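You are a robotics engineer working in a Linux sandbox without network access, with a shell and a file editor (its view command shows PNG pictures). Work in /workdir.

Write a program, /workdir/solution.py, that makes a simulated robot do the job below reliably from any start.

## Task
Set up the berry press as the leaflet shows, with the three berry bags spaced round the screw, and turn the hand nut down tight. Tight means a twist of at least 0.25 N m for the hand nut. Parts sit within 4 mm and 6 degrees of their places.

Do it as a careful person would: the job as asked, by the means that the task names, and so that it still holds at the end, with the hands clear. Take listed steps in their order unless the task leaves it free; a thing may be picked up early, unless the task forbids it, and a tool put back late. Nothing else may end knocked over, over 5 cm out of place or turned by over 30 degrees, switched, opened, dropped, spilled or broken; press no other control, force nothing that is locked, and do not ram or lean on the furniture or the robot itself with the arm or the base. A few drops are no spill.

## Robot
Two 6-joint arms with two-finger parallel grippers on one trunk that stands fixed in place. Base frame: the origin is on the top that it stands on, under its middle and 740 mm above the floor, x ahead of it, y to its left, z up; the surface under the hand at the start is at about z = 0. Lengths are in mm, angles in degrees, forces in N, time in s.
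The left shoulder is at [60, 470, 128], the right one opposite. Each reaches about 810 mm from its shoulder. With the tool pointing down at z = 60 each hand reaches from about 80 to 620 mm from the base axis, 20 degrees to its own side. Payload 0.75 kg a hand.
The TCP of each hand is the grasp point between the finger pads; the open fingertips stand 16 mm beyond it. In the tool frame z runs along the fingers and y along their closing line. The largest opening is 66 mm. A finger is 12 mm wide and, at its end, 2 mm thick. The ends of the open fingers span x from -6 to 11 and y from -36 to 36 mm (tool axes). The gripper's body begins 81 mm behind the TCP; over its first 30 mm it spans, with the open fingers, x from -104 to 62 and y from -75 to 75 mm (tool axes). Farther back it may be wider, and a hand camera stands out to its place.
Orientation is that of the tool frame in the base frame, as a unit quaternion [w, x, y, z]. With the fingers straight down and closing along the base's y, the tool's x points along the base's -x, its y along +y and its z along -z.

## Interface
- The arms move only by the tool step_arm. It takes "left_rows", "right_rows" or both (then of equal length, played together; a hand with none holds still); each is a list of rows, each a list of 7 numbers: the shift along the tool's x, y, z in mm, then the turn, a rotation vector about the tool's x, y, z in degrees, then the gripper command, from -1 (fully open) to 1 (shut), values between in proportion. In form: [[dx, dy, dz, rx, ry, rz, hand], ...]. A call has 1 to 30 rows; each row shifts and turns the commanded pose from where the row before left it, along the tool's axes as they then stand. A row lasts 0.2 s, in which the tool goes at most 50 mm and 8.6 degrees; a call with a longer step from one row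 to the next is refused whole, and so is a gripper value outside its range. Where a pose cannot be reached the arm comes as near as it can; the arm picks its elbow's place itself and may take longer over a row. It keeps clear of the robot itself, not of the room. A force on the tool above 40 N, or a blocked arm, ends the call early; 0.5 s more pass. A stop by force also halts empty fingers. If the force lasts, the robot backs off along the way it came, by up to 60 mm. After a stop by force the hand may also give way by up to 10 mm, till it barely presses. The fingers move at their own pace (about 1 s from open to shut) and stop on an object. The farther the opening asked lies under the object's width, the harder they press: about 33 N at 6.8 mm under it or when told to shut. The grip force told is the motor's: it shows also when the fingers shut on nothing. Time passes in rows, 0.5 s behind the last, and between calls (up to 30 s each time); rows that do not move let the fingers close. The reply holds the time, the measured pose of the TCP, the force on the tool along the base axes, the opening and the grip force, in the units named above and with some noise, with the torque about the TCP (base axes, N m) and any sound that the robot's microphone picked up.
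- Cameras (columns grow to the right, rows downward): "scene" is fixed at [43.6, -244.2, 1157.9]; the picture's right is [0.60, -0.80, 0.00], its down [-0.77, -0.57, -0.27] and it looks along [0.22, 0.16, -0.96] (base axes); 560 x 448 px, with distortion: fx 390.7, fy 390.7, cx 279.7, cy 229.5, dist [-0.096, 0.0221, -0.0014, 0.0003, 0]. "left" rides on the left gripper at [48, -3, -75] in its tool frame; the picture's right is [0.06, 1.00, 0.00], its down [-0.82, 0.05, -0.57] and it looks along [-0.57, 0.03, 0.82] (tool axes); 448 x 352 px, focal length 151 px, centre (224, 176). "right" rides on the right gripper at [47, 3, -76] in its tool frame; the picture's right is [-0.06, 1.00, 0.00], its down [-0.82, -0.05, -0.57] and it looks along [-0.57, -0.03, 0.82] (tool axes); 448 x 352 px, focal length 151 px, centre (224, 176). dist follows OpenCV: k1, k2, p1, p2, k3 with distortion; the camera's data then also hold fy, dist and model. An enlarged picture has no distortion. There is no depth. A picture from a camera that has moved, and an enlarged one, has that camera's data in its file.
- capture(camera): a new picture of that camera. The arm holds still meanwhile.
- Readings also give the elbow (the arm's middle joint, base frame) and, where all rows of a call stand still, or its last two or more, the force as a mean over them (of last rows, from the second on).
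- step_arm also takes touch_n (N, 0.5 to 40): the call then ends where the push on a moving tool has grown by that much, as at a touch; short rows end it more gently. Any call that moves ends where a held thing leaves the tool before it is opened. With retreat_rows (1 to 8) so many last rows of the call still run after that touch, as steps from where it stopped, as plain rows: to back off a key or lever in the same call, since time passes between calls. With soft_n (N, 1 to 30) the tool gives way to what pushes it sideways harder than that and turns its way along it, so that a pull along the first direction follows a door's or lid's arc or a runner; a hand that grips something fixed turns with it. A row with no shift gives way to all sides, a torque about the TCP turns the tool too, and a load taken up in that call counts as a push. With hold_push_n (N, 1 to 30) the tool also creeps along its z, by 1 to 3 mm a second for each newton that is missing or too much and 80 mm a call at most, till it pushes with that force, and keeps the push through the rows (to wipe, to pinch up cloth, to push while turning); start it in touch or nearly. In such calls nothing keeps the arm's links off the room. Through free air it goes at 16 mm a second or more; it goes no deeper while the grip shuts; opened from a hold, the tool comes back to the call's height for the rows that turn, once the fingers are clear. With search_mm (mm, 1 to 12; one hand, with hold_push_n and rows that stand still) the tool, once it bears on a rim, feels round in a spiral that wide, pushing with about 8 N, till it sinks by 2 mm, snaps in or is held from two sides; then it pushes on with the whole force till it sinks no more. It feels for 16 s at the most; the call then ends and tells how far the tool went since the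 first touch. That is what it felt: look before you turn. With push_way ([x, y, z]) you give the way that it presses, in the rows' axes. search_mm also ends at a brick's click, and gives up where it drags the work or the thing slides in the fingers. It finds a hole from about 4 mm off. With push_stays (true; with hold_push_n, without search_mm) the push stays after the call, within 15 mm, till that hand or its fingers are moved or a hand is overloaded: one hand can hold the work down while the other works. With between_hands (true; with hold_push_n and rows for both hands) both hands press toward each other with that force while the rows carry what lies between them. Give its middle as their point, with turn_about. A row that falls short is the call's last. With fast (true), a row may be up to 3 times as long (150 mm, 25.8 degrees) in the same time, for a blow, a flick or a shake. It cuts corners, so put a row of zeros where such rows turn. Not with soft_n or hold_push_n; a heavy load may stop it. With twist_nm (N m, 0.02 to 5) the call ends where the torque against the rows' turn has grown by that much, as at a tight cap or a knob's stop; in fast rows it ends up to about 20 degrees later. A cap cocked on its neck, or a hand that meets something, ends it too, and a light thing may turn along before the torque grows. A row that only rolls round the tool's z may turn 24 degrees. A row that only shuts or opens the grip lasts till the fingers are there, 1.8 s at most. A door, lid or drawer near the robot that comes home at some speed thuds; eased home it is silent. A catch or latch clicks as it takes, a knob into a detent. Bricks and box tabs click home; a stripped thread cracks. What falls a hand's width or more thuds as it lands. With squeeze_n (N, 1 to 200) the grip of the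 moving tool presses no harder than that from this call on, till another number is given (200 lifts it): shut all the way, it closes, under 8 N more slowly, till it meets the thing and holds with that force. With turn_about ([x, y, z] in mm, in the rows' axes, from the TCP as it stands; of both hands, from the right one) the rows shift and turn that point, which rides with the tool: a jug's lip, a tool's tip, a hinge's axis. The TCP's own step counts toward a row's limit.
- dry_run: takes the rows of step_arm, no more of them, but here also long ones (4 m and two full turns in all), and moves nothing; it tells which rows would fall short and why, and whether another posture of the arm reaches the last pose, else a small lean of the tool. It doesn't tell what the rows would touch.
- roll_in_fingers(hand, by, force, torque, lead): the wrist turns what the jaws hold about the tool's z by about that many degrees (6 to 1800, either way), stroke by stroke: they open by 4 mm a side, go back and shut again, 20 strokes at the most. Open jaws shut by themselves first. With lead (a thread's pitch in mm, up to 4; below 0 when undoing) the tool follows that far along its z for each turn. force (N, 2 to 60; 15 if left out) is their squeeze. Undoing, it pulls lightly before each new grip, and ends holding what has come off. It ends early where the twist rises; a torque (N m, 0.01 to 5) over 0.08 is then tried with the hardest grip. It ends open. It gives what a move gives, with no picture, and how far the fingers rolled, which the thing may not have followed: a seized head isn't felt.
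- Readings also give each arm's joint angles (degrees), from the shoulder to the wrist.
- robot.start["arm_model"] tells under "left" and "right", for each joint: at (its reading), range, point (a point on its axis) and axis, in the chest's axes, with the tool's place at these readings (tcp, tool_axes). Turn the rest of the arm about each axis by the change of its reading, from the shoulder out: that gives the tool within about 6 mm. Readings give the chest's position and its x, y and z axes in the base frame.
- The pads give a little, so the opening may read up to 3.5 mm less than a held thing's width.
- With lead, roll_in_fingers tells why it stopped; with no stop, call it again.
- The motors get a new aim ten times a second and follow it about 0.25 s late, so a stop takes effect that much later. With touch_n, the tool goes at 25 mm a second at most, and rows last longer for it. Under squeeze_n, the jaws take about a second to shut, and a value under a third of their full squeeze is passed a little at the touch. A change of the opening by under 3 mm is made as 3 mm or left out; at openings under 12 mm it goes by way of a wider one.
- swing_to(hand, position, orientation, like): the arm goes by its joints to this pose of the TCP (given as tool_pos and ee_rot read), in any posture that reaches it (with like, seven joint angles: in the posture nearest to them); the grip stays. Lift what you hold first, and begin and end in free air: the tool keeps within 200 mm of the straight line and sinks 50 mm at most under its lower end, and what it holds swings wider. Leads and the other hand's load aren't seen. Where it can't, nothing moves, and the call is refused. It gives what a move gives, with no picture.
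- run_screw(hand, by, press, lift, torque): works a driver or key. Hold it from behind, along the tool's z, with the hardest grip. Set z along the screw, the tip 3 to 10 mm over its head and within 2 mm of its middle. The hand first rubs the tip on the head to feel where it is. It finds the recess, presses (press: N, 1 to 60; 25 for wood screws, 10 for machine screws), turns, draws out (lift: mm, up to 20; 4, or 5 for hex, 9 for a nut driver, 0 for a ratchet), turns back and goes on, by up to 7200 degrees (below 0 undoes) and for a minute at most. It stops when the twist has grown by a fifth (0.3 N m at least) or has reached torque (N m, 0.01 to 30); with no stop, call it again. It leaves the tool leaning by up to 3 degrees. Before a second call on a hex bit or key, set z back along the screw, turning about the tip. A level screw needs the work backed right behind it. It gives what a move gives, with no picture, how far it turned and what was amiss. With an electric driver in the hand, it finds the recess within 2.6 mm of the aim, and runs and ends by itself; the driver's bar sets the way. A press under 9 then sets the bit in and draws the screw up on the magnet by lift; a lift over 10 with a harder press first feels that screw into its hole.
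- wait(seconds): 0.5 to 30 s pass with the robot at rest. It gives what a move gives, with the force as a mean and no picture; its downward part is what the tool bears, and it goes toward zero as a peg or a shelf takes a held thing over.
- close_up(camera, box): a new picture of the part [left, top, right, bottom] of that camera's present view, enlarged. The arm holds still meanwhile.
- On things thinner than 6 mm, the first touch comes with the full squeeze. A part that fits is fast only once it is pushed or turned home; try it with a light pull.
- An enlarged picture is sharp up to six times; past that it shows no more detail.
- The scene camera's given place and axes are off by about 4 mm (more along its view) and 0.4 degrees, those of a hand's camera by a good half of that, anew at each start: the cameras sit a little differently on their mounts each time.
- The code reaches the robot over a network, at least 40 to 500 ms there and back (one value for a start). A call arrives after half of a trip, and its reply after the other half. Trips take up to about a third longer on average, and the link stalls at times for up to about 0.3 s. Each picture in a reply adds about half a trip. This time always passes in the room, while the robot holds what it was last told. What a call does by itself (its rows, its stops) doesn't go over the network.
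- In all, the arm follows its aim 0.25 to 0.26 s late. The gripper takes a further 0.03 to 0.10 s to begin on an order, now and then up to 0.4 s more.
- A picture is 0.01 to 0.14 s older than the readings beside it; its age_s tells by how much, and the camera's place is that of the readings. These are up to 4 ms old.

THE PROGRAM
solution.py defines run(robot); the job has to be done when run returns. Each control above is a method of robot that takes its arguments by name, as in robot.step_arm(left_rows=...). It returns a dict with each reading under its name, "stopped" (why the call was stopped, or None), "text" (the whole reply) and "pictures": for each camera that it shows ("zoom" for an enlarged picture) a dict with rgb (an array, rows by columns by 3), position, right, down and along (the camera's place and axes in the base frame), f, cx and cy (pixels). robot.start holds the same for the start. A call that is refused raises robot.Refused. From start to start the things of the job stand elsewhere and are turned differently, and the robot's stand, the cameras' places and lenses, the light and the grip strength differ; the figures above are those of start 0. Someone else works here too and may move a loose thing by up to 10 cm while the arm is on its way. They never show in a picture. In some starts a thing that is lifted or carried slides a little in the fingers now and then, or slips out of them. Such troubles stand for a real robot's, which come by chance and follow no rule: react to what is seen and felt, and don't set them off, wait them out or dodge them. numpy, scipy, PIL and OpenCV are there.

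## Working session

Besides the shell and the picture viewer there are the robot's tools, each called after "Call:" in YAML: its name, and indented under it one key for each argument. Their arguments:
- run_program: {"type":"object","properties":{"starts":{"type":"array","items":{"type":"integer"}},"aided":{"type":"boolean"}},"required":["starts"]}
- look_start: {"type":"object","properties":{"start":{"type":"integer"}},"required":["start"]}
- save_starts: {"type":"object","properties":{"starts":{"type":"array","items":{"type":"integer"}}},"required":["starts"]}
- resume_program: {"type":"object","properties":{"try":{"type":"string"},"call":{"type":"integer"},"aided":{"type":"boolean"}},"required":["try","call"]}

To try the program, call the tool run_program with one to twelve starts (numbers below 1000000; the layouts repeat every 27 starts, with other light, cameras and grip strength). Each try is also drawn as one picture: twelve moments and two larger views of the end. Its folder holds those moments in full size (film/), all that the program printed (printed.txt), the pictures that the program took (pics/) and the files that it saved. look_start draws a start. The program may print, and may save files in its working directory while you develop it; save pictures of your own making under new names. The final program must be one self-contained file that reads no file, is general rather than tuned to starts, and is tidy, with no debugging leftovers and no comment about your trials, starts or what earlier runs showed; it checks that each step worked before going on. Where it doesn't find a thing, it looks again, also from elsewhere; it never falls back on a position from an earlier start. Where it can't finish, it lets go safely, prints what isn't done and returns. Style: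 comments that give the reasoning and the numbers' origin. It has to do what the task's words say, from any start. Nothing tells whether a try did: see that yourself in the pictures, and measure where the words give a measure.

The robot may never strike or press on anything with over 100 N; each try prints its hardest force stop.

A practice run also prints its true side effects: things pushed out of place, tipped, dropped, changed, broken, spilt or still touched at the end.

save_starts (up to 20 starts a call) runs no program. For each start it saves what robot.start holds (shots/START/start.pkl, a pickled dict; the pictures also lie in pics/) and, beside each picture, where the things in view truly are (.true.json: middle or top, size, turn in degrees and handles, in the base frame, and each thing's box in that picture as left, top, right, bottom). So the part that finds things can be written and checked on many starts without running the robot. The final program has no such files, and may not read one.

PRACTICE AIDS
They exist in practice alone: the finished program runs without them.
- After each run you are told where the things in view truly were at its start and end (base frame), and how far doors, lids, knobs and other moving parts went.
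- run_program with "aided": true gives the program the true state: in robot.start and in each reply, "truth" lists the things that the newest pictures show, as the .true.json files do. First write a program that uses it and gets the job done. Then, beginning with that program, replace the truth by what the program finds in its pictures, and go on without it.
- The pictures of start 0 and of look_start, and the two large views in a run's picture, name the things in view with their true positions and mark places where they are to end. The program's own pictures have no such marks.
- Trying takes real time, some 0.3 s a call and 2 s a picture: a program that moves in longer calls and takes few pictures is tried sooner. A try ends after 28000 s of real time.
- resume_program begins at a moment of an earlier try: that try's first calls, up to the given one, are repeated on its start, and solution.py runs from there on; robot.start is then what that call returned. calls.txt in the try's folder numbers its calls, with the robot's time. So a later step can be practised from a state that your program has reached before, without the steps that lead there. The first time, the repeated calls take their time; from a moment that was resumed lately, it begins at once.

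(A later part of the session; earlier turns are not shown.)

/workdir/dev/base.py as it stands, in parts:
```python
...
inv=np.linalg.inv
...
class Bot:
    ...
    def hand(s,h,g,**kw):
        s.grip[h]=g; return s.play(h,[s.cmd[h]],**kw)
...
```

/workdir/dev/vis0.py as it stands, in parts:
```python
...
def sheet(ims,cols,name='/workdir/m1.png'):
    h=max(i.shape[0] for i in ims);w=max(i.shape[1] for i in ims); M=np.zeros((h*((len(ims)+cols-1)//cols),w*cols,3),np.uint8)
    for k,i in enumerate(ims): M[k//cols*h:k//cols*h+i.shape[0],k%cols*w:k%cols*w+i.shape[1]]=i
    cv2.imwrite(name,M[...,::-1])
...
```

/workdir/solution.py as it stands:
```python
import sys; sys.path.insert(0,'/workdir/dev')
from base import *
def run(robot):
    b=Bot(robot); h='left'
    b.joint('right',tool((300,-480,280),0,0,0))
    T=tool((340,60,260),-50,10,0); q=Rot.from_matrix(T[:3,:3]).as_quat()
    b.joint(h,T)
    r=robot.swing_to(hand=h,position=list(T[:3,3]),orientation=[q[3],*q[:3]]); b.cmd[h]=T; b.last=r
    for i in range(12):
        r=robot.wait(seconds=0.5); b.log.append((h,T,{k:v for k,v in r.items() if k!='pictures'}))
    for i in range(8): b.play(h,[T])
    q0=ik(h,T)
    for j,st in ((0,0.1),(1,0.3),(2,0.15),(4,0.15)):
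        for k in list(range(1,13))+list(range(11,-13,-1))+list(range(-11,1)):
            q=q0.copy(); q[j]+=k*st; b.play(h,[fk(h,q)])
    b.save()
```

View /workdir/m1.png

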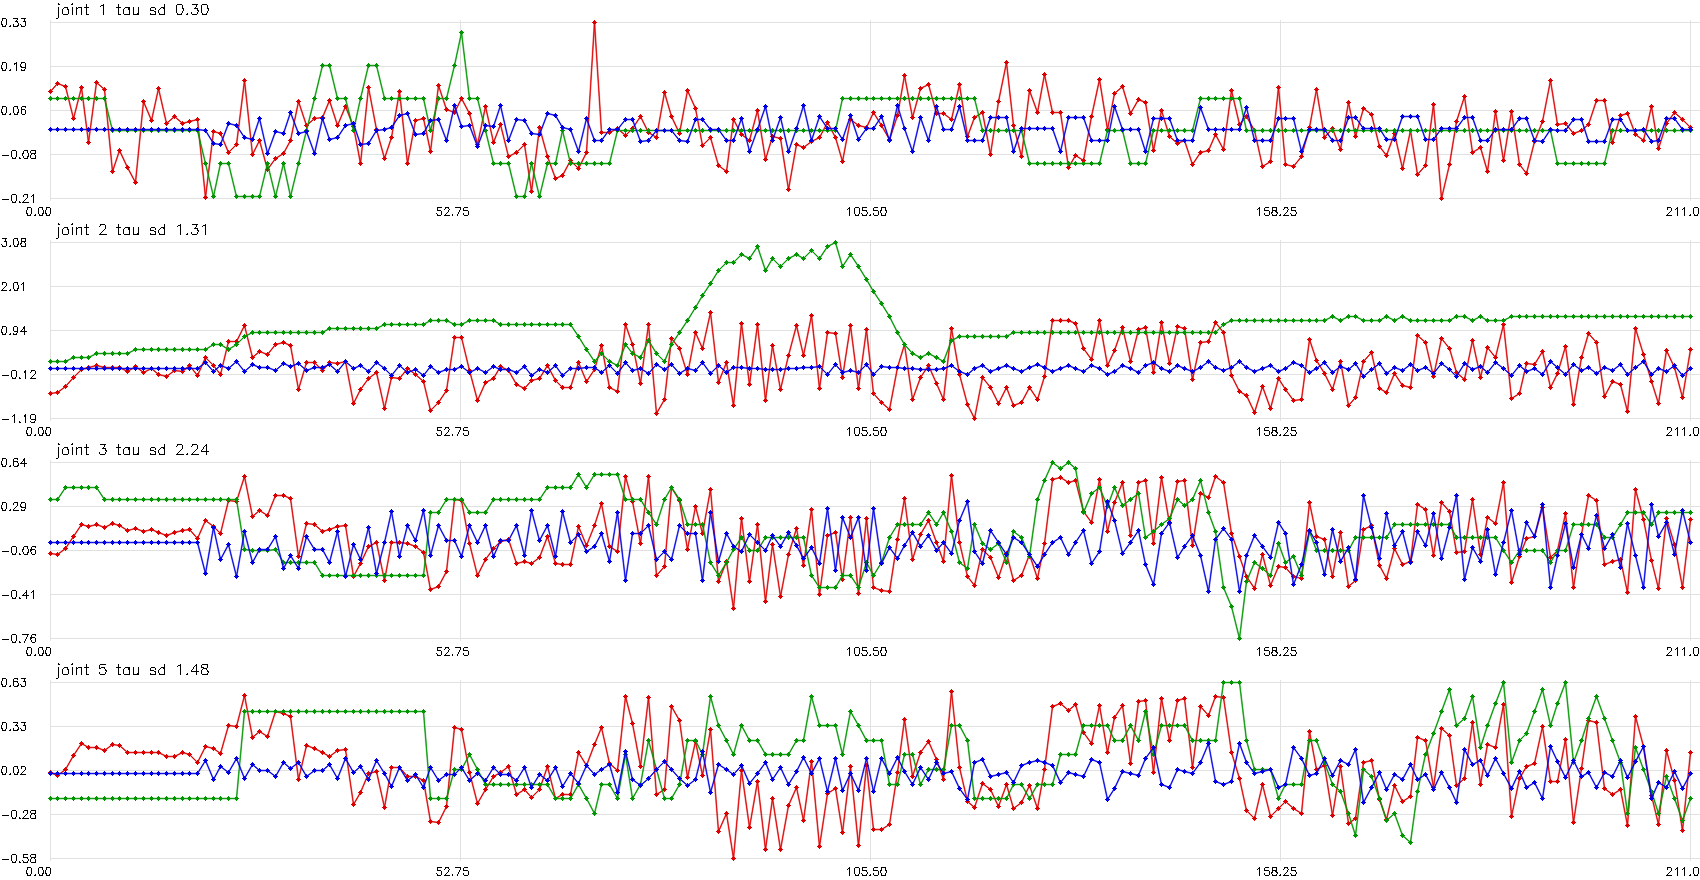

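```bash
mkdir -p /workdir/src; cd /workdir
cat > src/a_base.py <<'E'
"""Sets up the berry press: drain plate, three bags, ten staves, hoop, ram and hand nut.

Lengths are in mm and angles in degrees; a pose is a 4 x 4 matrix in the base frame.
"""
import itertools

import cv2
import numpy as np
from numpy.linalg import inv, norm
from scipy.optimize import least_squares
from scipy.spatial import ConvexHull
from scipy.spatial.transform import Rotation

DEG = np.pi / 180


class Trouble(Exception):
    """A step did not work out; its text says what was seen or felt."""


# ---------------------------------------------------------------- poses

def at(x=0.0, y=0.0, z=0.0):
    pose = np.eye(4)
    pose[:3, 3] = x, y, z
    return pose


def _turn(i, j, angle):
    pose = np.eye(4)
    pose[i, i] = pose[j, j] = np.cos(angle * DEG)
    pose[j, i] = np.sin(angle * DEG)
    pose[i, j] = -pose[j, i]
    return pose


def rx(angle):
    return _turn(1, 2, angle)


def ry(angle):
    return _turn(2, 0, angle)


def rz(angle):
    return _turn(0, 1, angle)


def from_step(step):
    """The pose that a shift and a rotation vector (six numbers) lead to."""
    pose = at(*step[:3])
    pose[:3, :3] = cv2.Rodrigues(np.asarray(step[3:], float) * DEG)[0]
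    return pose


def to_step(pose):
    return np.r_[pose[:3, 3], Rotation.from_matrix(pose[:3, :3]).as_rotvec() / DEG]


def carry(pose, points):
    return np.asarray(points, float) @ pose[:3, :3].T + pose[:3, 3]


def unit(vectors):
    return vectors / (norm(vectors, axis=-1, keepdims=True) + 1e-12)


def bearing(vector):
    return np.arctan2(vector[1], vector[0]) / DEG


def lean(pose):
    """The angle between a pose's z axis and the vertical."""
    return np.arccos(np.clip(pose[2, 2], -1, 1)) / DEG


def wrap(angle, period=360):
    return (angle + period / 2) % period - period / 2
E
cat > src/b_shapes.py <<'E'


# ---------------------------------------------------------------- shapes

class Solid:
    """A convex body, given by its corners. It blocks sight lines and paths."""

    def __init__(self, corners, planes=None):
        self.corners = np.asarray(corners, float)
        if planes is None:
            planes = ConvexHull(self.corners).equations
            planes = planes[np.unique(planes.round(4) + 0.0, axis=0, return_index=True)[1]]
        self.planes = planes
        self.middle = (self.corners.min(0) + self.corners.max(0)) / 2
        self.radius = norm(self.corners - self.middle, axis=1).max()

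    def moved(self, pose):
        return Solid(carry(pose, self.corners), self.planes @ inv(pose))

    def distance(self, points):
        """Exact over a face, a little short near an edge, negative inside."""
        return (points @ self.planes[:, :3].T + self.planes[:, 3]).max(-1)

    def hides(self, points, eye, swell):
        """Which sight lines pass through the body when it is swollen by so many mm."""
        start = points @ self.planes[:, :3].T + self.planes[:, 3] - swell
        slope = (eye - points) @ self.planes[:, :3].T
        cut = -start / np.where(abs(slope) < 1e-9, 1e-9, slope)
        enter = np.where(slope <= -1e-9, cut, 0).max(1).clip(min=0)
        return enter < np.where(slope > -1e-9, cut, 1).min(1).clip(max=1)


def box(xs, ys, zs):
    return np.array(list(itertools.product(xs, ys, zs)), float)


def ring(radius, z, count):
    angles = np.arange(count) * 2 * np.pi / count
    return np.c_[radius * np.cos(angles), radius * np.sin(angles), np.full(count, float(z))]


class Shape:
    """A part as convex solids, with points along the edges that a camera can see."""

    def __init__(self, step=5.0):
        self.step = step
        self.solids = []
        self.edges = np.zeros((0, 6))       # point and direction
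        self.flanks = np.zeros((0, 4))      # radius, z and normal of turned surfaces

    def line(self, a, b):
        a, b = np.asarray(a, float), np.asarray(b, float)
        count = int(np.clip(round(norm(b - a) / self.step), 1, 14))
        points = a + (b - a) * ((np.arange(count) + 0.5) / count)[:, None]
        self.edges = np.vstack([self.edges, np.c_[points, np.tile(unit(b - a), (count, 1))]])
        return self

    def loop(self, corners):
        for a, b in zip(corners, np.roll(corners, -1, axis=0)):
            self.line(a, b)
        return self

    def circle(self, radius, z):
        points = ring(radius, z, int(np.clip(2 * np.pi * radius / self.step, 16, 48)))
        self.edges = np.vstack([self.edges, np.c_[points, np.cross([0, 0, 1 / radius], points)]])
        return self

    def block(self, corners, edges=True):
        solid = Solid(corners)
        self.solids.append(solid)
        on_face = abs(solid.corners @ solid.planes[:, :3].T + solid.planes[:, 3]) < 1e-3
        for i, j in itertools.combinations(range(len(corners) if edges else 0), 2):
            if (on_face[i] & on_face[j]).sum() >= 2:
                self.line(solid.corners[i], solid.corners[j])
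        return self

    def turned(self, profile, outline=True):
        """A convex body of revolution about z, from (radius, z) pairs going up."""
        self.block(np.vstack([ring(r * 1.005, z, 20) for r, z in profile]), edges=False)
        for a, b in zip(np.array(profile[:-1], float), np.array(profile[1:], float)):
            count = int(norm(b - a) / self.step) if outline else 0
            normal = unit(np.array([b[1] - a[1], a[0] - b[0]]))
            for k in range(count):
                self.flanks = np.vstack([self.flanks, np.r_[a + (b - a) * (k + 0.5) / count, normal]])
        return self

    def outline(self, eye):
        """The edges, and the points where sight lines from eye graze turned surfaces."""
        r, z, out, up = self.flanks.T
        cosine = (r - up * (eye[2] - z) / out) / (norm(eye[:2]) + 1e-9)
        parts = [self.edges]
        for side in (-1, 1):
            angle = bearing(eye) * DEG + side * np.arccos(cosine.clip(-1, 1))
            points = np.c_[r * np.cos(angle), r * np.sin(angle), z]
            normals = np.c_[out * np.cos(angle), out * np.sin(angle), up]
            parts.append(np.c_[points, unit(np.cross(normals, points - eye))][abs(cosine) < 1])
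        return np.vstack(parts)


# The parts' sizes were measured in enlarged pictures from calibrated hand cameras.
# Each part's origin is in the middle of its foot; the pan's x points along its spout.
PAN_TOP, SOCKET_RADIUS, SCREW_TOP = 46.1, 67.13, 170.0
STAVE_SHOULDER = 94.0


def pan_shape():
    shape = Shape(6).turned([(104, 0), (104, 42)], outline=False).turned([(82, 30), (82, PAN_TOP)], outline=False)
    shape.turned([(8, PAN_TOP), (8, SCREW_TOP)], outline=False).block(box((100, 124), (-11, 11), (20, 42)), edges=False)
    shape.circle(104, 42).circle(98.9, 42).circle(82.05, PAN_TOP).circle(6.1, SCREW_TOP)
    for k in range(10):
        shape.loop(carry(rz(36 * k), box((59.9, 74.36), (-16.75, 16.75), (PAN_TOP,))[[0, 1, 3, 2]]))
    return shape


def stave_shape():
    shape = Shape(4).block(box((-7, 7), (-16.5, 16.5), (0, STAVE_SHOULDER)))
    return shape.block(np.vstack([box((-3.5, 3.5), (-11, 11), (STAVE_SHOULDER, 102)), box((-1.5, 1.5), (-8, 8), (108,))]))


def hoop_shape():
    shape = Shape(6).circle(76, 16).circle(72, 16).circle(76, 0).circle(72, 0)
    wall = np.vstack([carry(rz(side * 9), box((72.5, 76.3), (0,), (0, 16))) for side in (-1, 1)])
    for k in range(20):
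        shape.block(carry(rz(18 * k), wall), edges=False)
    return shape.block(box((76, 98), (-4, 4), (4, 16))).block(box((-98, -76), (-4, 4), (4, 16)))


def nut_shape():
    shape = Shape(3).turned([(15, 0), (15, 24)]).circle(15, 24).circle(8, 24)
    for k in range(4):
        shape.block(carry(rz(90 * k), box((14, 26), (-5, 5), (10, 24))))
    return shape


SHAPES = {
    'pan': pan_shape(),
    'stave': stave_shape(),
    'hoop': hoop_shape(),
    'nut': nut_shape(),
    'plate': Shape().turned([(56, 0), (56, 3)]).turned([(12, 3), (12, 20)]).circle(56, 3).circle(12, 20).circle(9, 20),
    'ram': Shape().turned([(55, 0), (55, 13)]).turned([(18, 13), (18, 56)])
                  .circle(55, 0).circle(55, 13).circle(18, 13).circle(18, 56).circle(9, 56),
    'bag': Shape(3).turned([(12, 0), (19, 8), (21.5, 18), (21.5, 32), (19, 42), (12, 50)]),
}


class Thing:
    """A part or an obstacle at a known place."""

    def __init__(self, kind, pose, shape=None):
        self.kind, self.shape = kind, shape or SHAPES[kind]
        self.put(pose)

    def put(self, pose):
        self.pose, self.place = pose, pose[:3, 3]
        self.solids = [solid.moved(pose) for solid in self.shape.solids]


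# The gripper in the tool frame, measured in pictures from the other hand. A row of FINGER
# is a cross-section: z, lowest and highest x, inner and outer face beyond half the opening.
FINGER = np.array([[16, -3.5, 9.5, 0, 2.5], [0, -9.5, 12.5, 1.5, 9], [-20, -16, 16, 4, 17],
                   [-45, -25, 26, 7, 26], [-81, -29, 30, 9, 29]])
GRIPPER_BODY = np.array(
    [[0, y, -98, 25] for y in range(-60, 61, 20)]                           # the fingers' rail
    + [[-24, 0, -98, 20], [51, 0, -86, 16], [36, 0, -108, 20]]              # its middle, the camera
    + [[-88, 0, -122, 38], [-106, 0, -112, 20], [-52, 0, -122, 28]]         # the bracket
    + [[0, 0, z, 40] for z in (-135, -170, -200)], float)                   # motor and wrist


def finger_points(gap, side, levels, across):
    low, high, inner, outer = (np.interp(-levels, -FINGER[:, 0], FINGER[:, k]) for k in range(1, 5))
    return np.vstack([np.c_[low + (high - low) * share, side * (gap / 2 + face), levels]
                      for share in np.linspace(0, 1, across) for face in (inner, outer)])


def finger_solids(gap):
    return [Solid(finger_points(gap, side, FINGER[:, 0], 2)) for side in (-1, 1)]


def gripper_balls(gap):
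    """The gripper as balls (x, y, z, radius); the slim fingers as points on their faces."""
    levels = np.array([16, 11, 5, -2, -10, -19, -29, -40, -52, -66, -80.0])
    points = np.vstack([finger_points(gap, side, levels, 4) for side in (-1, 1)])
    return np.vstack([np.c_[points, np.zeros(len(points))], GRIPPER_BODY])
E
cat > src/c_vision.py <<'E'


# ---------------------------------------------------------------- seeing

def camera_pose(picture):
    pose = at(*picture['position'])
    left, _, right = np.linalg.svd(np.c_[picture['right'], picture['down'], picture['along']])
    pose[:3, :3] = left @ right
    return pose


def zoom_box(picture, pixel, half_width):
    """The box of the picture's own proportions round a pixel, within the sharp sixfold zoom."""
    size = np.array(picture['rgb'].shape[1::-1])
    half = np.clip(half_width / size[0], 1 / 12, 1 / 2) * size
    pixel = np.clip(pixel, half, size - half)
    return [int(round(value)) for value in (*(pixel - half), *(pixel + half))]


def edge_field(image, width):
    """Edge directions as (cos, sin) of twice their normal's angle, so that either contrast counts
    alike and an edge of a few grey levels nearly as much as a strong one. It is spread by `width`
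    pixels, and what is the same all round (the wood's grain) is taken off."""
    gx, gy = (cv2.Sobel(image, -1, *order) / 8 for order in ((1, 0), (0, 1)))
    field = np.dstack([(gx * gx - gy * gy).sum(2), 2 * (gx * gy).sum(2)])
    field /= (gx * gx + gy * gy).sum(2)[..., None] + 3.0 ** 2
    return cv2.GaussianBlur(field, (0, 0), width) - cv2.blur(field, (int(width * 12) | 1,) * 2)


class View:
    """An undistorted picture, its camera's pose, and the fingers that stand in it."""

    def __init__(self, picture, pose, fingers=()):
        self.rgb, self.f, self.pose, self.fingers = picture['rgb'], picture['f'], pose, fingers
        self.centre = np.array([picture['cx'], picture['cy']]) - 0.5    # in array indices
        self.size = np.array(self.rgb.shape[1::-1])

    def smooth(self):
        return cv2.GaussianBlur(self.rgb.astype(np.float32), (0, 0), 0.8)

    def local(self, points):
        return (points - self.pose[:3, 3]) @ self.pose[:3, :3]

    def project(self, points):
        local = self.local(points)
        return local[..., :2] / local[..., 2:].clip(min=1) * self.f + self.centre

    def ray(self, pixel):
        return self.pose[:3, :3] @ np.r_[(pixel - self.centre) / self.f, 1]

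    def shows(self, points, own=(), others=()):
        """Which points are in the picture and not hidden. A part's own solids are shrunk, so that
        its surface counts as seen; others are swollen, so that their edges aren't taken for its."""
        pixels, eye = self.project(points), self.pose[:3, 3]
        seen = (pixels > 3).all(1) & (pixels < self.size - 4).all(1) & (self.local(points)[:, 2] > 15)
        for solids, swell in ((self.fingers, 1.5), (own, -0.5), (others, 0.8)):
            for solid in solids if seen.any() else ():
                rays, middle = unit(points[seen] - eye), solid.middle - eye
                if len(rays) and middle @ middle - (rays @ middle).max() ** 2 < (solid.radius + 2) ** 2:
                    seen[seen] = ~solid.hides(points[seen], eye, swell)
        return seen

    def outline(self, shape, pose, others=()):
        """A part's visible edge points, their pixels, and the edges' normals in the picture."""
        edges = shape.outline(carry(inv(pose), self.pose[:3, 3]))
        points, along = carry(pose, edges[:, :3]), edges[:, 3:] @ pose[:3, :3].T
        seen = self.shows(points, [solid.moved(pose) for solid in shape.solids], others)
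        seen &= norm(np.cross(along, unit(points - self.pose[:3, 3])), axis=1) > 0.25   # not end on
        pixels = self.project(points[seen])
        along = unit(self.project(points[seen] + 0.01 * along[seen]) - pixels)
        return points[seen], pixels, along[:, ::-1] * [1, -1]


def nearest_edges(image, pixels, normals, reach):
    """How far along each normal the likeliest edge lies, and its step in grey levels per pixel."""
    steps = np.arange(-np.ceil(reach) - 1, np.ceil(reach) + 1.1, 0.5)
    sideways = (normals[:, ::-1] * [1, -1])[:, None, None] * np.arange(-2, 3)[:, None]
    grid = (pixels[:, None, None] + normals[:, None, None] * steps[:, None, None] + sideways).astype(np.float32)
    profile = cv2.remap(image, grid.reshape(len(pixels), -1, 2), None, cv2.INTER_CUBIC, borderMode=cv2.BORDER_REPLICATE)
    profile = profile.reshape(len(pixels), len(steps), 5, 3).mean(2)
    slope = norm(profile[:, 2:] - profile[:, :-2], axis=2)
    before, here, after, steps = slope[:, :-2], slope[:, 1:-1], slope[:, 2:], steps[2:-2]
    merit = (here >= after) * (here > before) * np.sqrt(here) * np.exp(-(steps / reach) ** 2)
    best = np.arange(len(pixels)), merit.argmax(1)
    fraction = (before - after)[best] / np.minimum((before - 2 * here + after)[best], -1e-9)
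    return steps[best[1]] + 0.25 * fraction.clip(-1, 1), here[best] * (merit[best] > 0)


FAINT = 2.4     # grey levels per pixel: about what the table's grain and the cameras' noise give


def fit(shape, pose, views, spread, reaches=(4, 2.5, 1.5, 1), others=(), frame=None):
    """Moves a part till its edges lie on those in the pictures.

    `spread` tells how far it may be off in each of the six freedoms, along the axes of `frame`
    (the base's axes at the part, if left out); `reaches` how many mm to search in each round.
    Returns the pose, the share of visible edge points that were met, and their number."""
    frame = at(*pose[:3, 3]) if frame is None else frame
    rest, step, stiffness = inv(frame) @ pose, np.zeros(6), 1 / np.array(spread, float) ** 2
    views = [(view, view.smooth()) for view in views if len(view.outline(shape, pose, others)[0]) > 5]
    met = np.zeros(0)
    for reach in reaches:
        marks = []
        for view, image in views:
            points, pixels, normals = view.outline(shape, pose, others)
            if len(points):
                scale = view.f / np.median(view.local(points)[:, 2])       # pixels per mm
                span = max(reach * scale, 2.0)
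                offset, slope = nearest_edges(image, pixels, normals, span)
                marks.append((view, carry(inv(pose), points), pixels + normals * offset[:, None], normals,
                              slope / (slope + 3 * FAINT) * (slope > FAINT), span, scale))
        for _ in range(4):
            matrix, vector, met = np.diag(stiffness), step * stiffness, np.zeros(0)
            for view, points, targets, normals, trust, span, scale in marks:
                points = carry(pose, points)
                local = view.local(points)
                miss = ((view.project(points) - targets) * normals).sum(1)
                pull = np.c_[normals, -(normals * local[:, :2]).sum(1) / local[:, 2]] * view.f / local[:, 2:]
                pull = pull @ view.pose[:3, :3].T @ frame[:3, :3]
                slopes = np.c_[pull, np.cross(carry(inv(frame), points) - step[:3], pull) * DEG]
                weight = trust / (1 + (3.5 * miss / span) ** 2) ** 2
                matrix = matrix + slopes.T @ (slopes * weight[:, None])
                vector = vector + slopes.T @ (weight * miss)
                met = np.r_[met, (abs(miss) < max(1.0, 0.5 * scale)) & (trust > 0)]
            step = step - np.linalg.solve(matrix, vector)
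            pose = frame @ from_step(step) @ rest
    return pose, met.sum() / (len(met) + 5), len(met)


def slide(shape, pose, view, reach, others=()):
    """Swings a part about the camera, by up to `reach` mm, to where its outline matches best."""
    points, pixels, normals = view.outline(shape, pose, others)
    if not len(points):
        return pose
    scale = view.f / np.median(view.local(points)[:, 2])
    span = int(reach * scale) + 1
    field = np.pad(edge_field(view.smooth(), max(1.5, span / 40)), ((span, span), (span, span), (0, 0)))
    match = np.zeros((2 * span + 1,) * 2, np.float32)
    for (u, v), (a, b) in zip(pixels.round().astype(int), normals):
        match += field[v:v + 2 * span + 1, u:u + 2 * span + 1] @ np.float32([a * a - b * b, 2 * a * b])
    shift = np.array(np.unravel_index(match.argmax(), match.shape))[::-1] - span
    old, new = unit(view.ray(pixels.mean(0))), unit(view.ray(pixels.mean(0) + shift))
    eye = view.pose[:3, 3]
    return at(*eye) @ from_step(np.r_[0, 0, 0, np.cross(old, new) / DEG]) @ at(*-eye) @ pose


def redness(rgb):
    """Near 1 on the red enamel, near 0 on wood: wood has green well above blue and near its red."""
    red, green, blue = np.moveaxis(rgb.astype(np.float32) + 4, -1, 0)
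    return np.clip((np.log(red / green) - 1.0 * np.log(green / blue).clip(min=0) - 0.3) / 0.3, 0, 1)
E
cat > src/d_arm.py <<'E'


# ---------------------------------------------------------------- the arms

# The links and ranges are those of robot.start["arm_model"]; its third joint is fixed. Both arms
# are built alike, but the left one counts three joints the other way round.
SHOULDER = {'left': np.array([60, 470, 128.0]), 'right': np.array([60, -470, 128.0])}
SENSE = {'left': np.array([-1, 1, 1, -1, 1, -1]), 'right': np.ones(6)}
ELBOW, FOREARM, HAND = (59.55, 0, 300), 300, 199.7
# Kept well inside the ranges, and off the stretched elbow and the straight wrist.
LOWEST = np.array([-130, -95, 24, -160, 14, -167])
HIGHEST = np.array([130, 63, 165, 160, 119, 167])
PARKED = np.array([0, -50, 112, 0, 95, 0.0])     # folded up over its own base
OPEN = 66.0


def links(side, q):
    """The poses of elbow, wrist and tool."""
    elbow = at(*SHOULDER[side]) @ rz(q[0]) @ ry(q[1]) @ at(*ELBOW) @ ry(q[2])
    wrist = elbow @ at(z=FOREARM) @ rz(q[3]) @ ry(q[4])
    return elbow, wrist, wrist @ rz(q[5]) @ at(z=HAND)


def forward(side, q):
    return links(side, q)[2]


def inverse(side, pose):
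    """The joint angles for a tool pose, with the elbow up. Out of reach, the elbow is stretched."""
    wrist = pose[:3, 3] - HAND * pose[:3, 2] - SHOULDER[side]
    upper, kink = norm(ELBOW), np.arctan2(ELBOW[0], ELBOW[2])
    bend = np.arccos(np.clip((wrist @ wrist - upper ** 2 - FOREARM ** 2) / (2 * upper * FOREARM), -1, 1))
    pitch = np.arctan2(norm(wrist[:2]), wrist[2]) - np.arctan2(FOREARM * np.sin(bend), upper + FOREARM * np.cos(bend))
    q = bearing(wrist), (pitch - kink) / DEG, (bend + kink) / DEG
    rest = (rz(q[0]) @ ry(q[1] + q[2]))[:3, :3].T @ pose[:3, :3]
    return np.array([*q, bearing(rest[:2, 2]), lean(rest), bearing([-rest[2, 0], rest[2, 1]])])


def allowed(side, q):
    """Within the ranges, with the wrist not so near the shoulder's axis that it would whirl round."""
    reach = (ry(q[1]) @ at(*ELBOW) @ ry(q[2]))[0] @ [0, 0, FOREARM, 1]
    return bool((q > LOWEST).all() and (q < HIGHEST).all() and reach > 70)


def straight(side, start, goal, step=12):
    """Joint angles along a straight move of the tool from one pose to another."""
    move = to_step(inv(start) @ goal)
    count = int(max(norm(move[:3]) / step, norm(move[3:]) / 4)) + 1
    return [inverse(side, start @ from_step(move * k / count)) for k in range(count + 1)]


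def slack(q):
    """How far a joint's aim must lead it to keep it going down (first row) or up in angle, as
    measured in free air. Shoulder and elbow lift the arm's weight when their angle goes down."""
    shoulder = 1.5 + 1.4 * (ry(q[1]) @ at(*ELBOW))[0, 3] / 300
    return np.array([[-0.12, -max(shoulder, 0.6), -0.7, -0.12, -0.25, -0.12], [0.12, -0.15, 0.0, 0.12, 0.25, 0.12]])


class Arm:
    """One arm with its camera. Joint angles are the true ones: readings plus calibrated offsets."""

    def __init__(self, robot, side):
        self.robot, self.side, self.reply = robot, side, robot.start
        self.wide = robot.start['pictures'][side]
        self.offset = np.zeros(6)
        self.told_mount = inv(self.told_pose()) @ camera_pose(self.wide)
        self.mount = self.told_mount
        self.opening = OPEN
        self.aim = None         # the joint readings that the motors aim at; unknown after a stop

    def told_pose(self):
        w, x, y, z = self.reply[self.side + '_ee_rot']
        pose = at(*self.reply[self.side + '_tool_pos'])
        pose[:3, :3] = Rotation.from_quat([x, y, z, w]).as_matrix()
        return pose

    @property
    def q(self):
        return inverse(self.side, self.told_pose()) + self.offset

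    @property
    def pose(self):
        return forward(self.side, self.q)

    @property
    def gap(self):
        return self.reply[self.side + '_finger_gap']

    def look(self, point, radius):
        """An enlarged picture round a point. The joints creep, so the picture's own pose is used."""
        local = carry(inv(self.pose @ self.mount), point)
        scale = self.wide['f'] / max(local[2], 20)
        return self.look_box(zoom_box(self.wide, local[:2] * scale + [self.wide['cx'], self.wide['cy']], 1.27 * radius * scale))

    def look_box(self, corners):
        picture = self.robot.close_up(camera=self.side, box=corners)['pictures']['zoom']
        view = View(picture, None)
        view.reading, view.gap = inverse(self.side, camera_pose(picture) @ inv(self.told_mount)), self.gap
        return self.place_view(view)

    def place_view(self, view):
        view.tool = forward(self.side, view.reading + self.offset)
        view.pose = view.tool @ self.mount
        view.fingers = [solid.moved(view.tool) for solid in finger_solids(view.gap)]
        return view

    def synchronise(self):
        """Rows count from the commanded pose, which no reading tells; swing_to sets it outright."""
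        pose = self.told_pose()
        x, y, z, w = Rotation.from_matrix(pose[:3, :3]).as_quat()
        self.reply = self.robot.swing_to(hand=self.side, position=pose[:3, 3].tolist(), orientation=[w, x, y, z],
                                         like=list(self.reply[self.side + '_joint angles']))
        self.aim = inverse(self.side, pose)

    def send(self, aims, **options):
        """Plays joint aims, one row each, or more where a row would be too long."""
        rows, reached = [], []
        for start, goal in zip([self.aim] + aims, aims):
            for count in itertools.count(1):
                between = [start + (goal - start) * k / count for k in range(count + 1)]
                poses = [forward(self.side, q) for q in between]
                steps = [to_step(inv(a) @ b) for a, b in zip(poses, poses[1:])]
                if all(norm(step[:3]) < 49 and norm(step[3:]) < 8.5 for step in steps):
                    break
            rows += [[*step.tolist(), 1 - 2 * self.opening / OPEN] for step in steps]
            reached += between[1:]
        for first in range(0, len(rows), 30):
            self.reply = self.robot.step_arm(**{self.side + '_rows': rows[first:first + 30]}, **options)
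            self.aim = reached[first:first + 30][-1]
            if self.reply['stopped']:
                self.aim = self.q - self.offset
                self.stopped = True
                raise Trouble(f"the {self.side} arm was stopped: {self.reply['stopped']}")

    def follow(self, path, pace=1.0):
        """Goes through a list of joint angles, starting and ending gently, with the aims leading
        each joint by its slack. Pace 1 is 200 mm or 37 degrees a second."""
        path = np.array([self.q, *path])
        dense = [path[0]]
        for a, b in zip(path, path[1:]):
            count = int(abs(b - a).max() / 4) + 1
            dense += [a + (b - a) * (k + 1) / count for k in range(count)]
        dense, poses = np.array(dense), [forward(self.side, q) for q in dense]
        steps = np.array([to_step(inv(a) @ b) for a, b in zip(poses, poses[1:])])
        rows = np.max([norm(steps[:, :3], axis=1) / 40, norm(steps[:, 3:], axis=1) / 7.4, abs(np.diff(dense, axis=0)).max(1) / 9], 0)
        way = np.r_[0, np.cumsum(rows / pace + 1e-9)]
        count = int(np.ceil(way[-1] + min(1.5, way[-1])))
        speed = np.minimum(np.minimum(np.arange(count), np.arange(count)[::-1]) * 0.35 + 0.4, 1)
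        stops = np.cumsum(speed) / speed.sum() * way[-1]
        lead, last, aims = self.aim + self.offset - path[0], path[0], []
        for q in np.transpose([np.interp(stops, way, angles) for angles in dense.T]):
            down, up = slack(q)
            moves = abs(q - last) > 0.12
            lead = np.where(moves, np.where(q > last, up, down), lead)
            last = np.where(moves, q, last)
            aims.append(q + lead - self.offset)
        self.send(aims)

    def line(self, goal, pace=1.0):
        self.follow(straight(self.side, self.pose, goal)[1:], pace)

    def set_opening(self, opening, squeeze=None):
        self.opening = opening
        self.send([self.aim], **({} if squeeze is None else {'squeeze_n': squeeze}))
E
cat > src/e_world.py <<'E'


# ---------------------------------------------------------------- keeping clear

def fixed_solids(side):
    """The camera post between the arms, both arms' bases, and the other arm where it is parked."""
    solids = [Solid(np.vstack([ring(48, 0, 8), ring(48, 60, 8), ring(30, 1000, 8)]))]
    for name, (x, y, _) in SHOULDER.items():
        solids.append(Solid(box((x - 100, x + 100), (y - 100, y + 100), (0, 20))))
        solids.append(Solid(np.vstack([ring(75, 0, 12), ring(75, 160, 12)]) + [x, y, 0]))
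        if name != side:
            solids.append(Solid(box((x - 250, x + 280), (y - 90, y + 90), (260, 560))))
    return solids


class Space:
    """The room that one arm has, with its fingers at some opening and perhaps a load (points in
    the tool frame) between them."""

    def __init__(self, side, solids, gap=OPEN, load=()):
        self.side, self.solids = side, list(solids) + fixed_solids(side)
        self.balls = np.vstack([gripper_balls(gap), np.c_[np.reshape(load, (-1, 3)), np.zeros(len(load))]])
        self.middles = np.array([solid.middle for solid in self.solids])
        self.radii = np.array([solid.radius for solid in self.solids])

    def clearance(self, q, enough=40.0):
        """The least distance from the table and the solids, up to `enough`."""
        elbow, wrist, tool = links(self.side, q)
        forearm = elbow[:3, 3] + (wrist - elbow)[:3, 3] * np.linspace(0, 1, 7)[:, None]
        points = np.vstack([carry(tool, self.balls[:, :3]), forearm])
        radii = np.r_[self.balls[:, 3], np.full(7, 42.0)]
        least = min(enough, (points[:, 2] - radii).min())
        apart = np.sqrt(((points ** 2).sum(1)[:, None] - 2 * points @ self.middles.T + (self.middles ** 2).sum(1)).clip(min=0))
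        apart -= radii[:, None] + self.radii
        for k in np.flatnonzero(apart.min(0) < least):
            near = apart[:, k] < least
            if near.any():
                least = min(least, np.maximum(self.solids[k].distance(points[near]) - radii[near], apart[near, k]).min())
        return least

    def free(self, q, margin):
        return allowed(self.side, q) and self.clearance(q, margin) >= margin

    def route(self, start, goal, margin=28.0):
        """Joint angles that lead from start to goal: directly, by way of a lifted arm, or through
        the parked posture. Near either end, the room that there is at that end will do."""
        ends = [(forward(self.side, q), min(margin, self.clearance(q) - 3)) for q in (start, goal)]

        def passable(a, b):
            count = int(abs((b - a) * [1, 1, 1, 0.5, 0.5, 0.25]).max() / 1.5) + 1
            for q in a + (b - a) * np.random.default_rng(0).permutation(np.arange(count + 1) / count)[:, None]:
                place = forward(self.side, q)[:3, 3]
                need = min(margin, *(room + 0.25 * norm(place - pose[:3, 3]) for pose, room in ends))
                if self.clearance(q, need) < need or not (allowed(self.side, q) or abs(q - start).max() < 8):
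                    return False
            return True

        def lifted(q, by):
            return np.r_[q[0], max(q[1] - by, min(q[1], -45)), q[2:]]

        detours = [[]] + [[lifted((start + goal) / 2, by)] for by in (8, 16)]
        detours += [[lifted(start, a), lifted(goal, b)] for a, b in sorted(itertools.product((0, 8, 18, 35), repeat=2), key=sum)[1:]]
        detours += [[lifted(start, by), np.r_[start[0], PARKED[1:3], start[3:]], np.r_[goal[0], PARKED[1:3], goal[3:]], lifted(goal, by)]
                    for by in (0, 10, 25)]
        for detour in detours:
            path = [start, *detour, goal]
            if all(passable(a, b) for a, b in zip(path, path[1:])):
                return path[1:]
        raise Trouble(f'no free way for the {self.side} arm')
E
python3 - <<'E'
import pickle,numpy as np,cv2,sys
sys.path.insert(0,'/workdir/dev')
from vis0 import sheet
ims=[]
for s in (1,2,8,12,13,36,38,43,15):
    d=pickle.load(open(f'/workdir/shots/{s}/start.pkl','rb')); ims.append(d['pictures']['scene']['rgb'])
sheet(ims,3)
E
```

```text
(no output)
```

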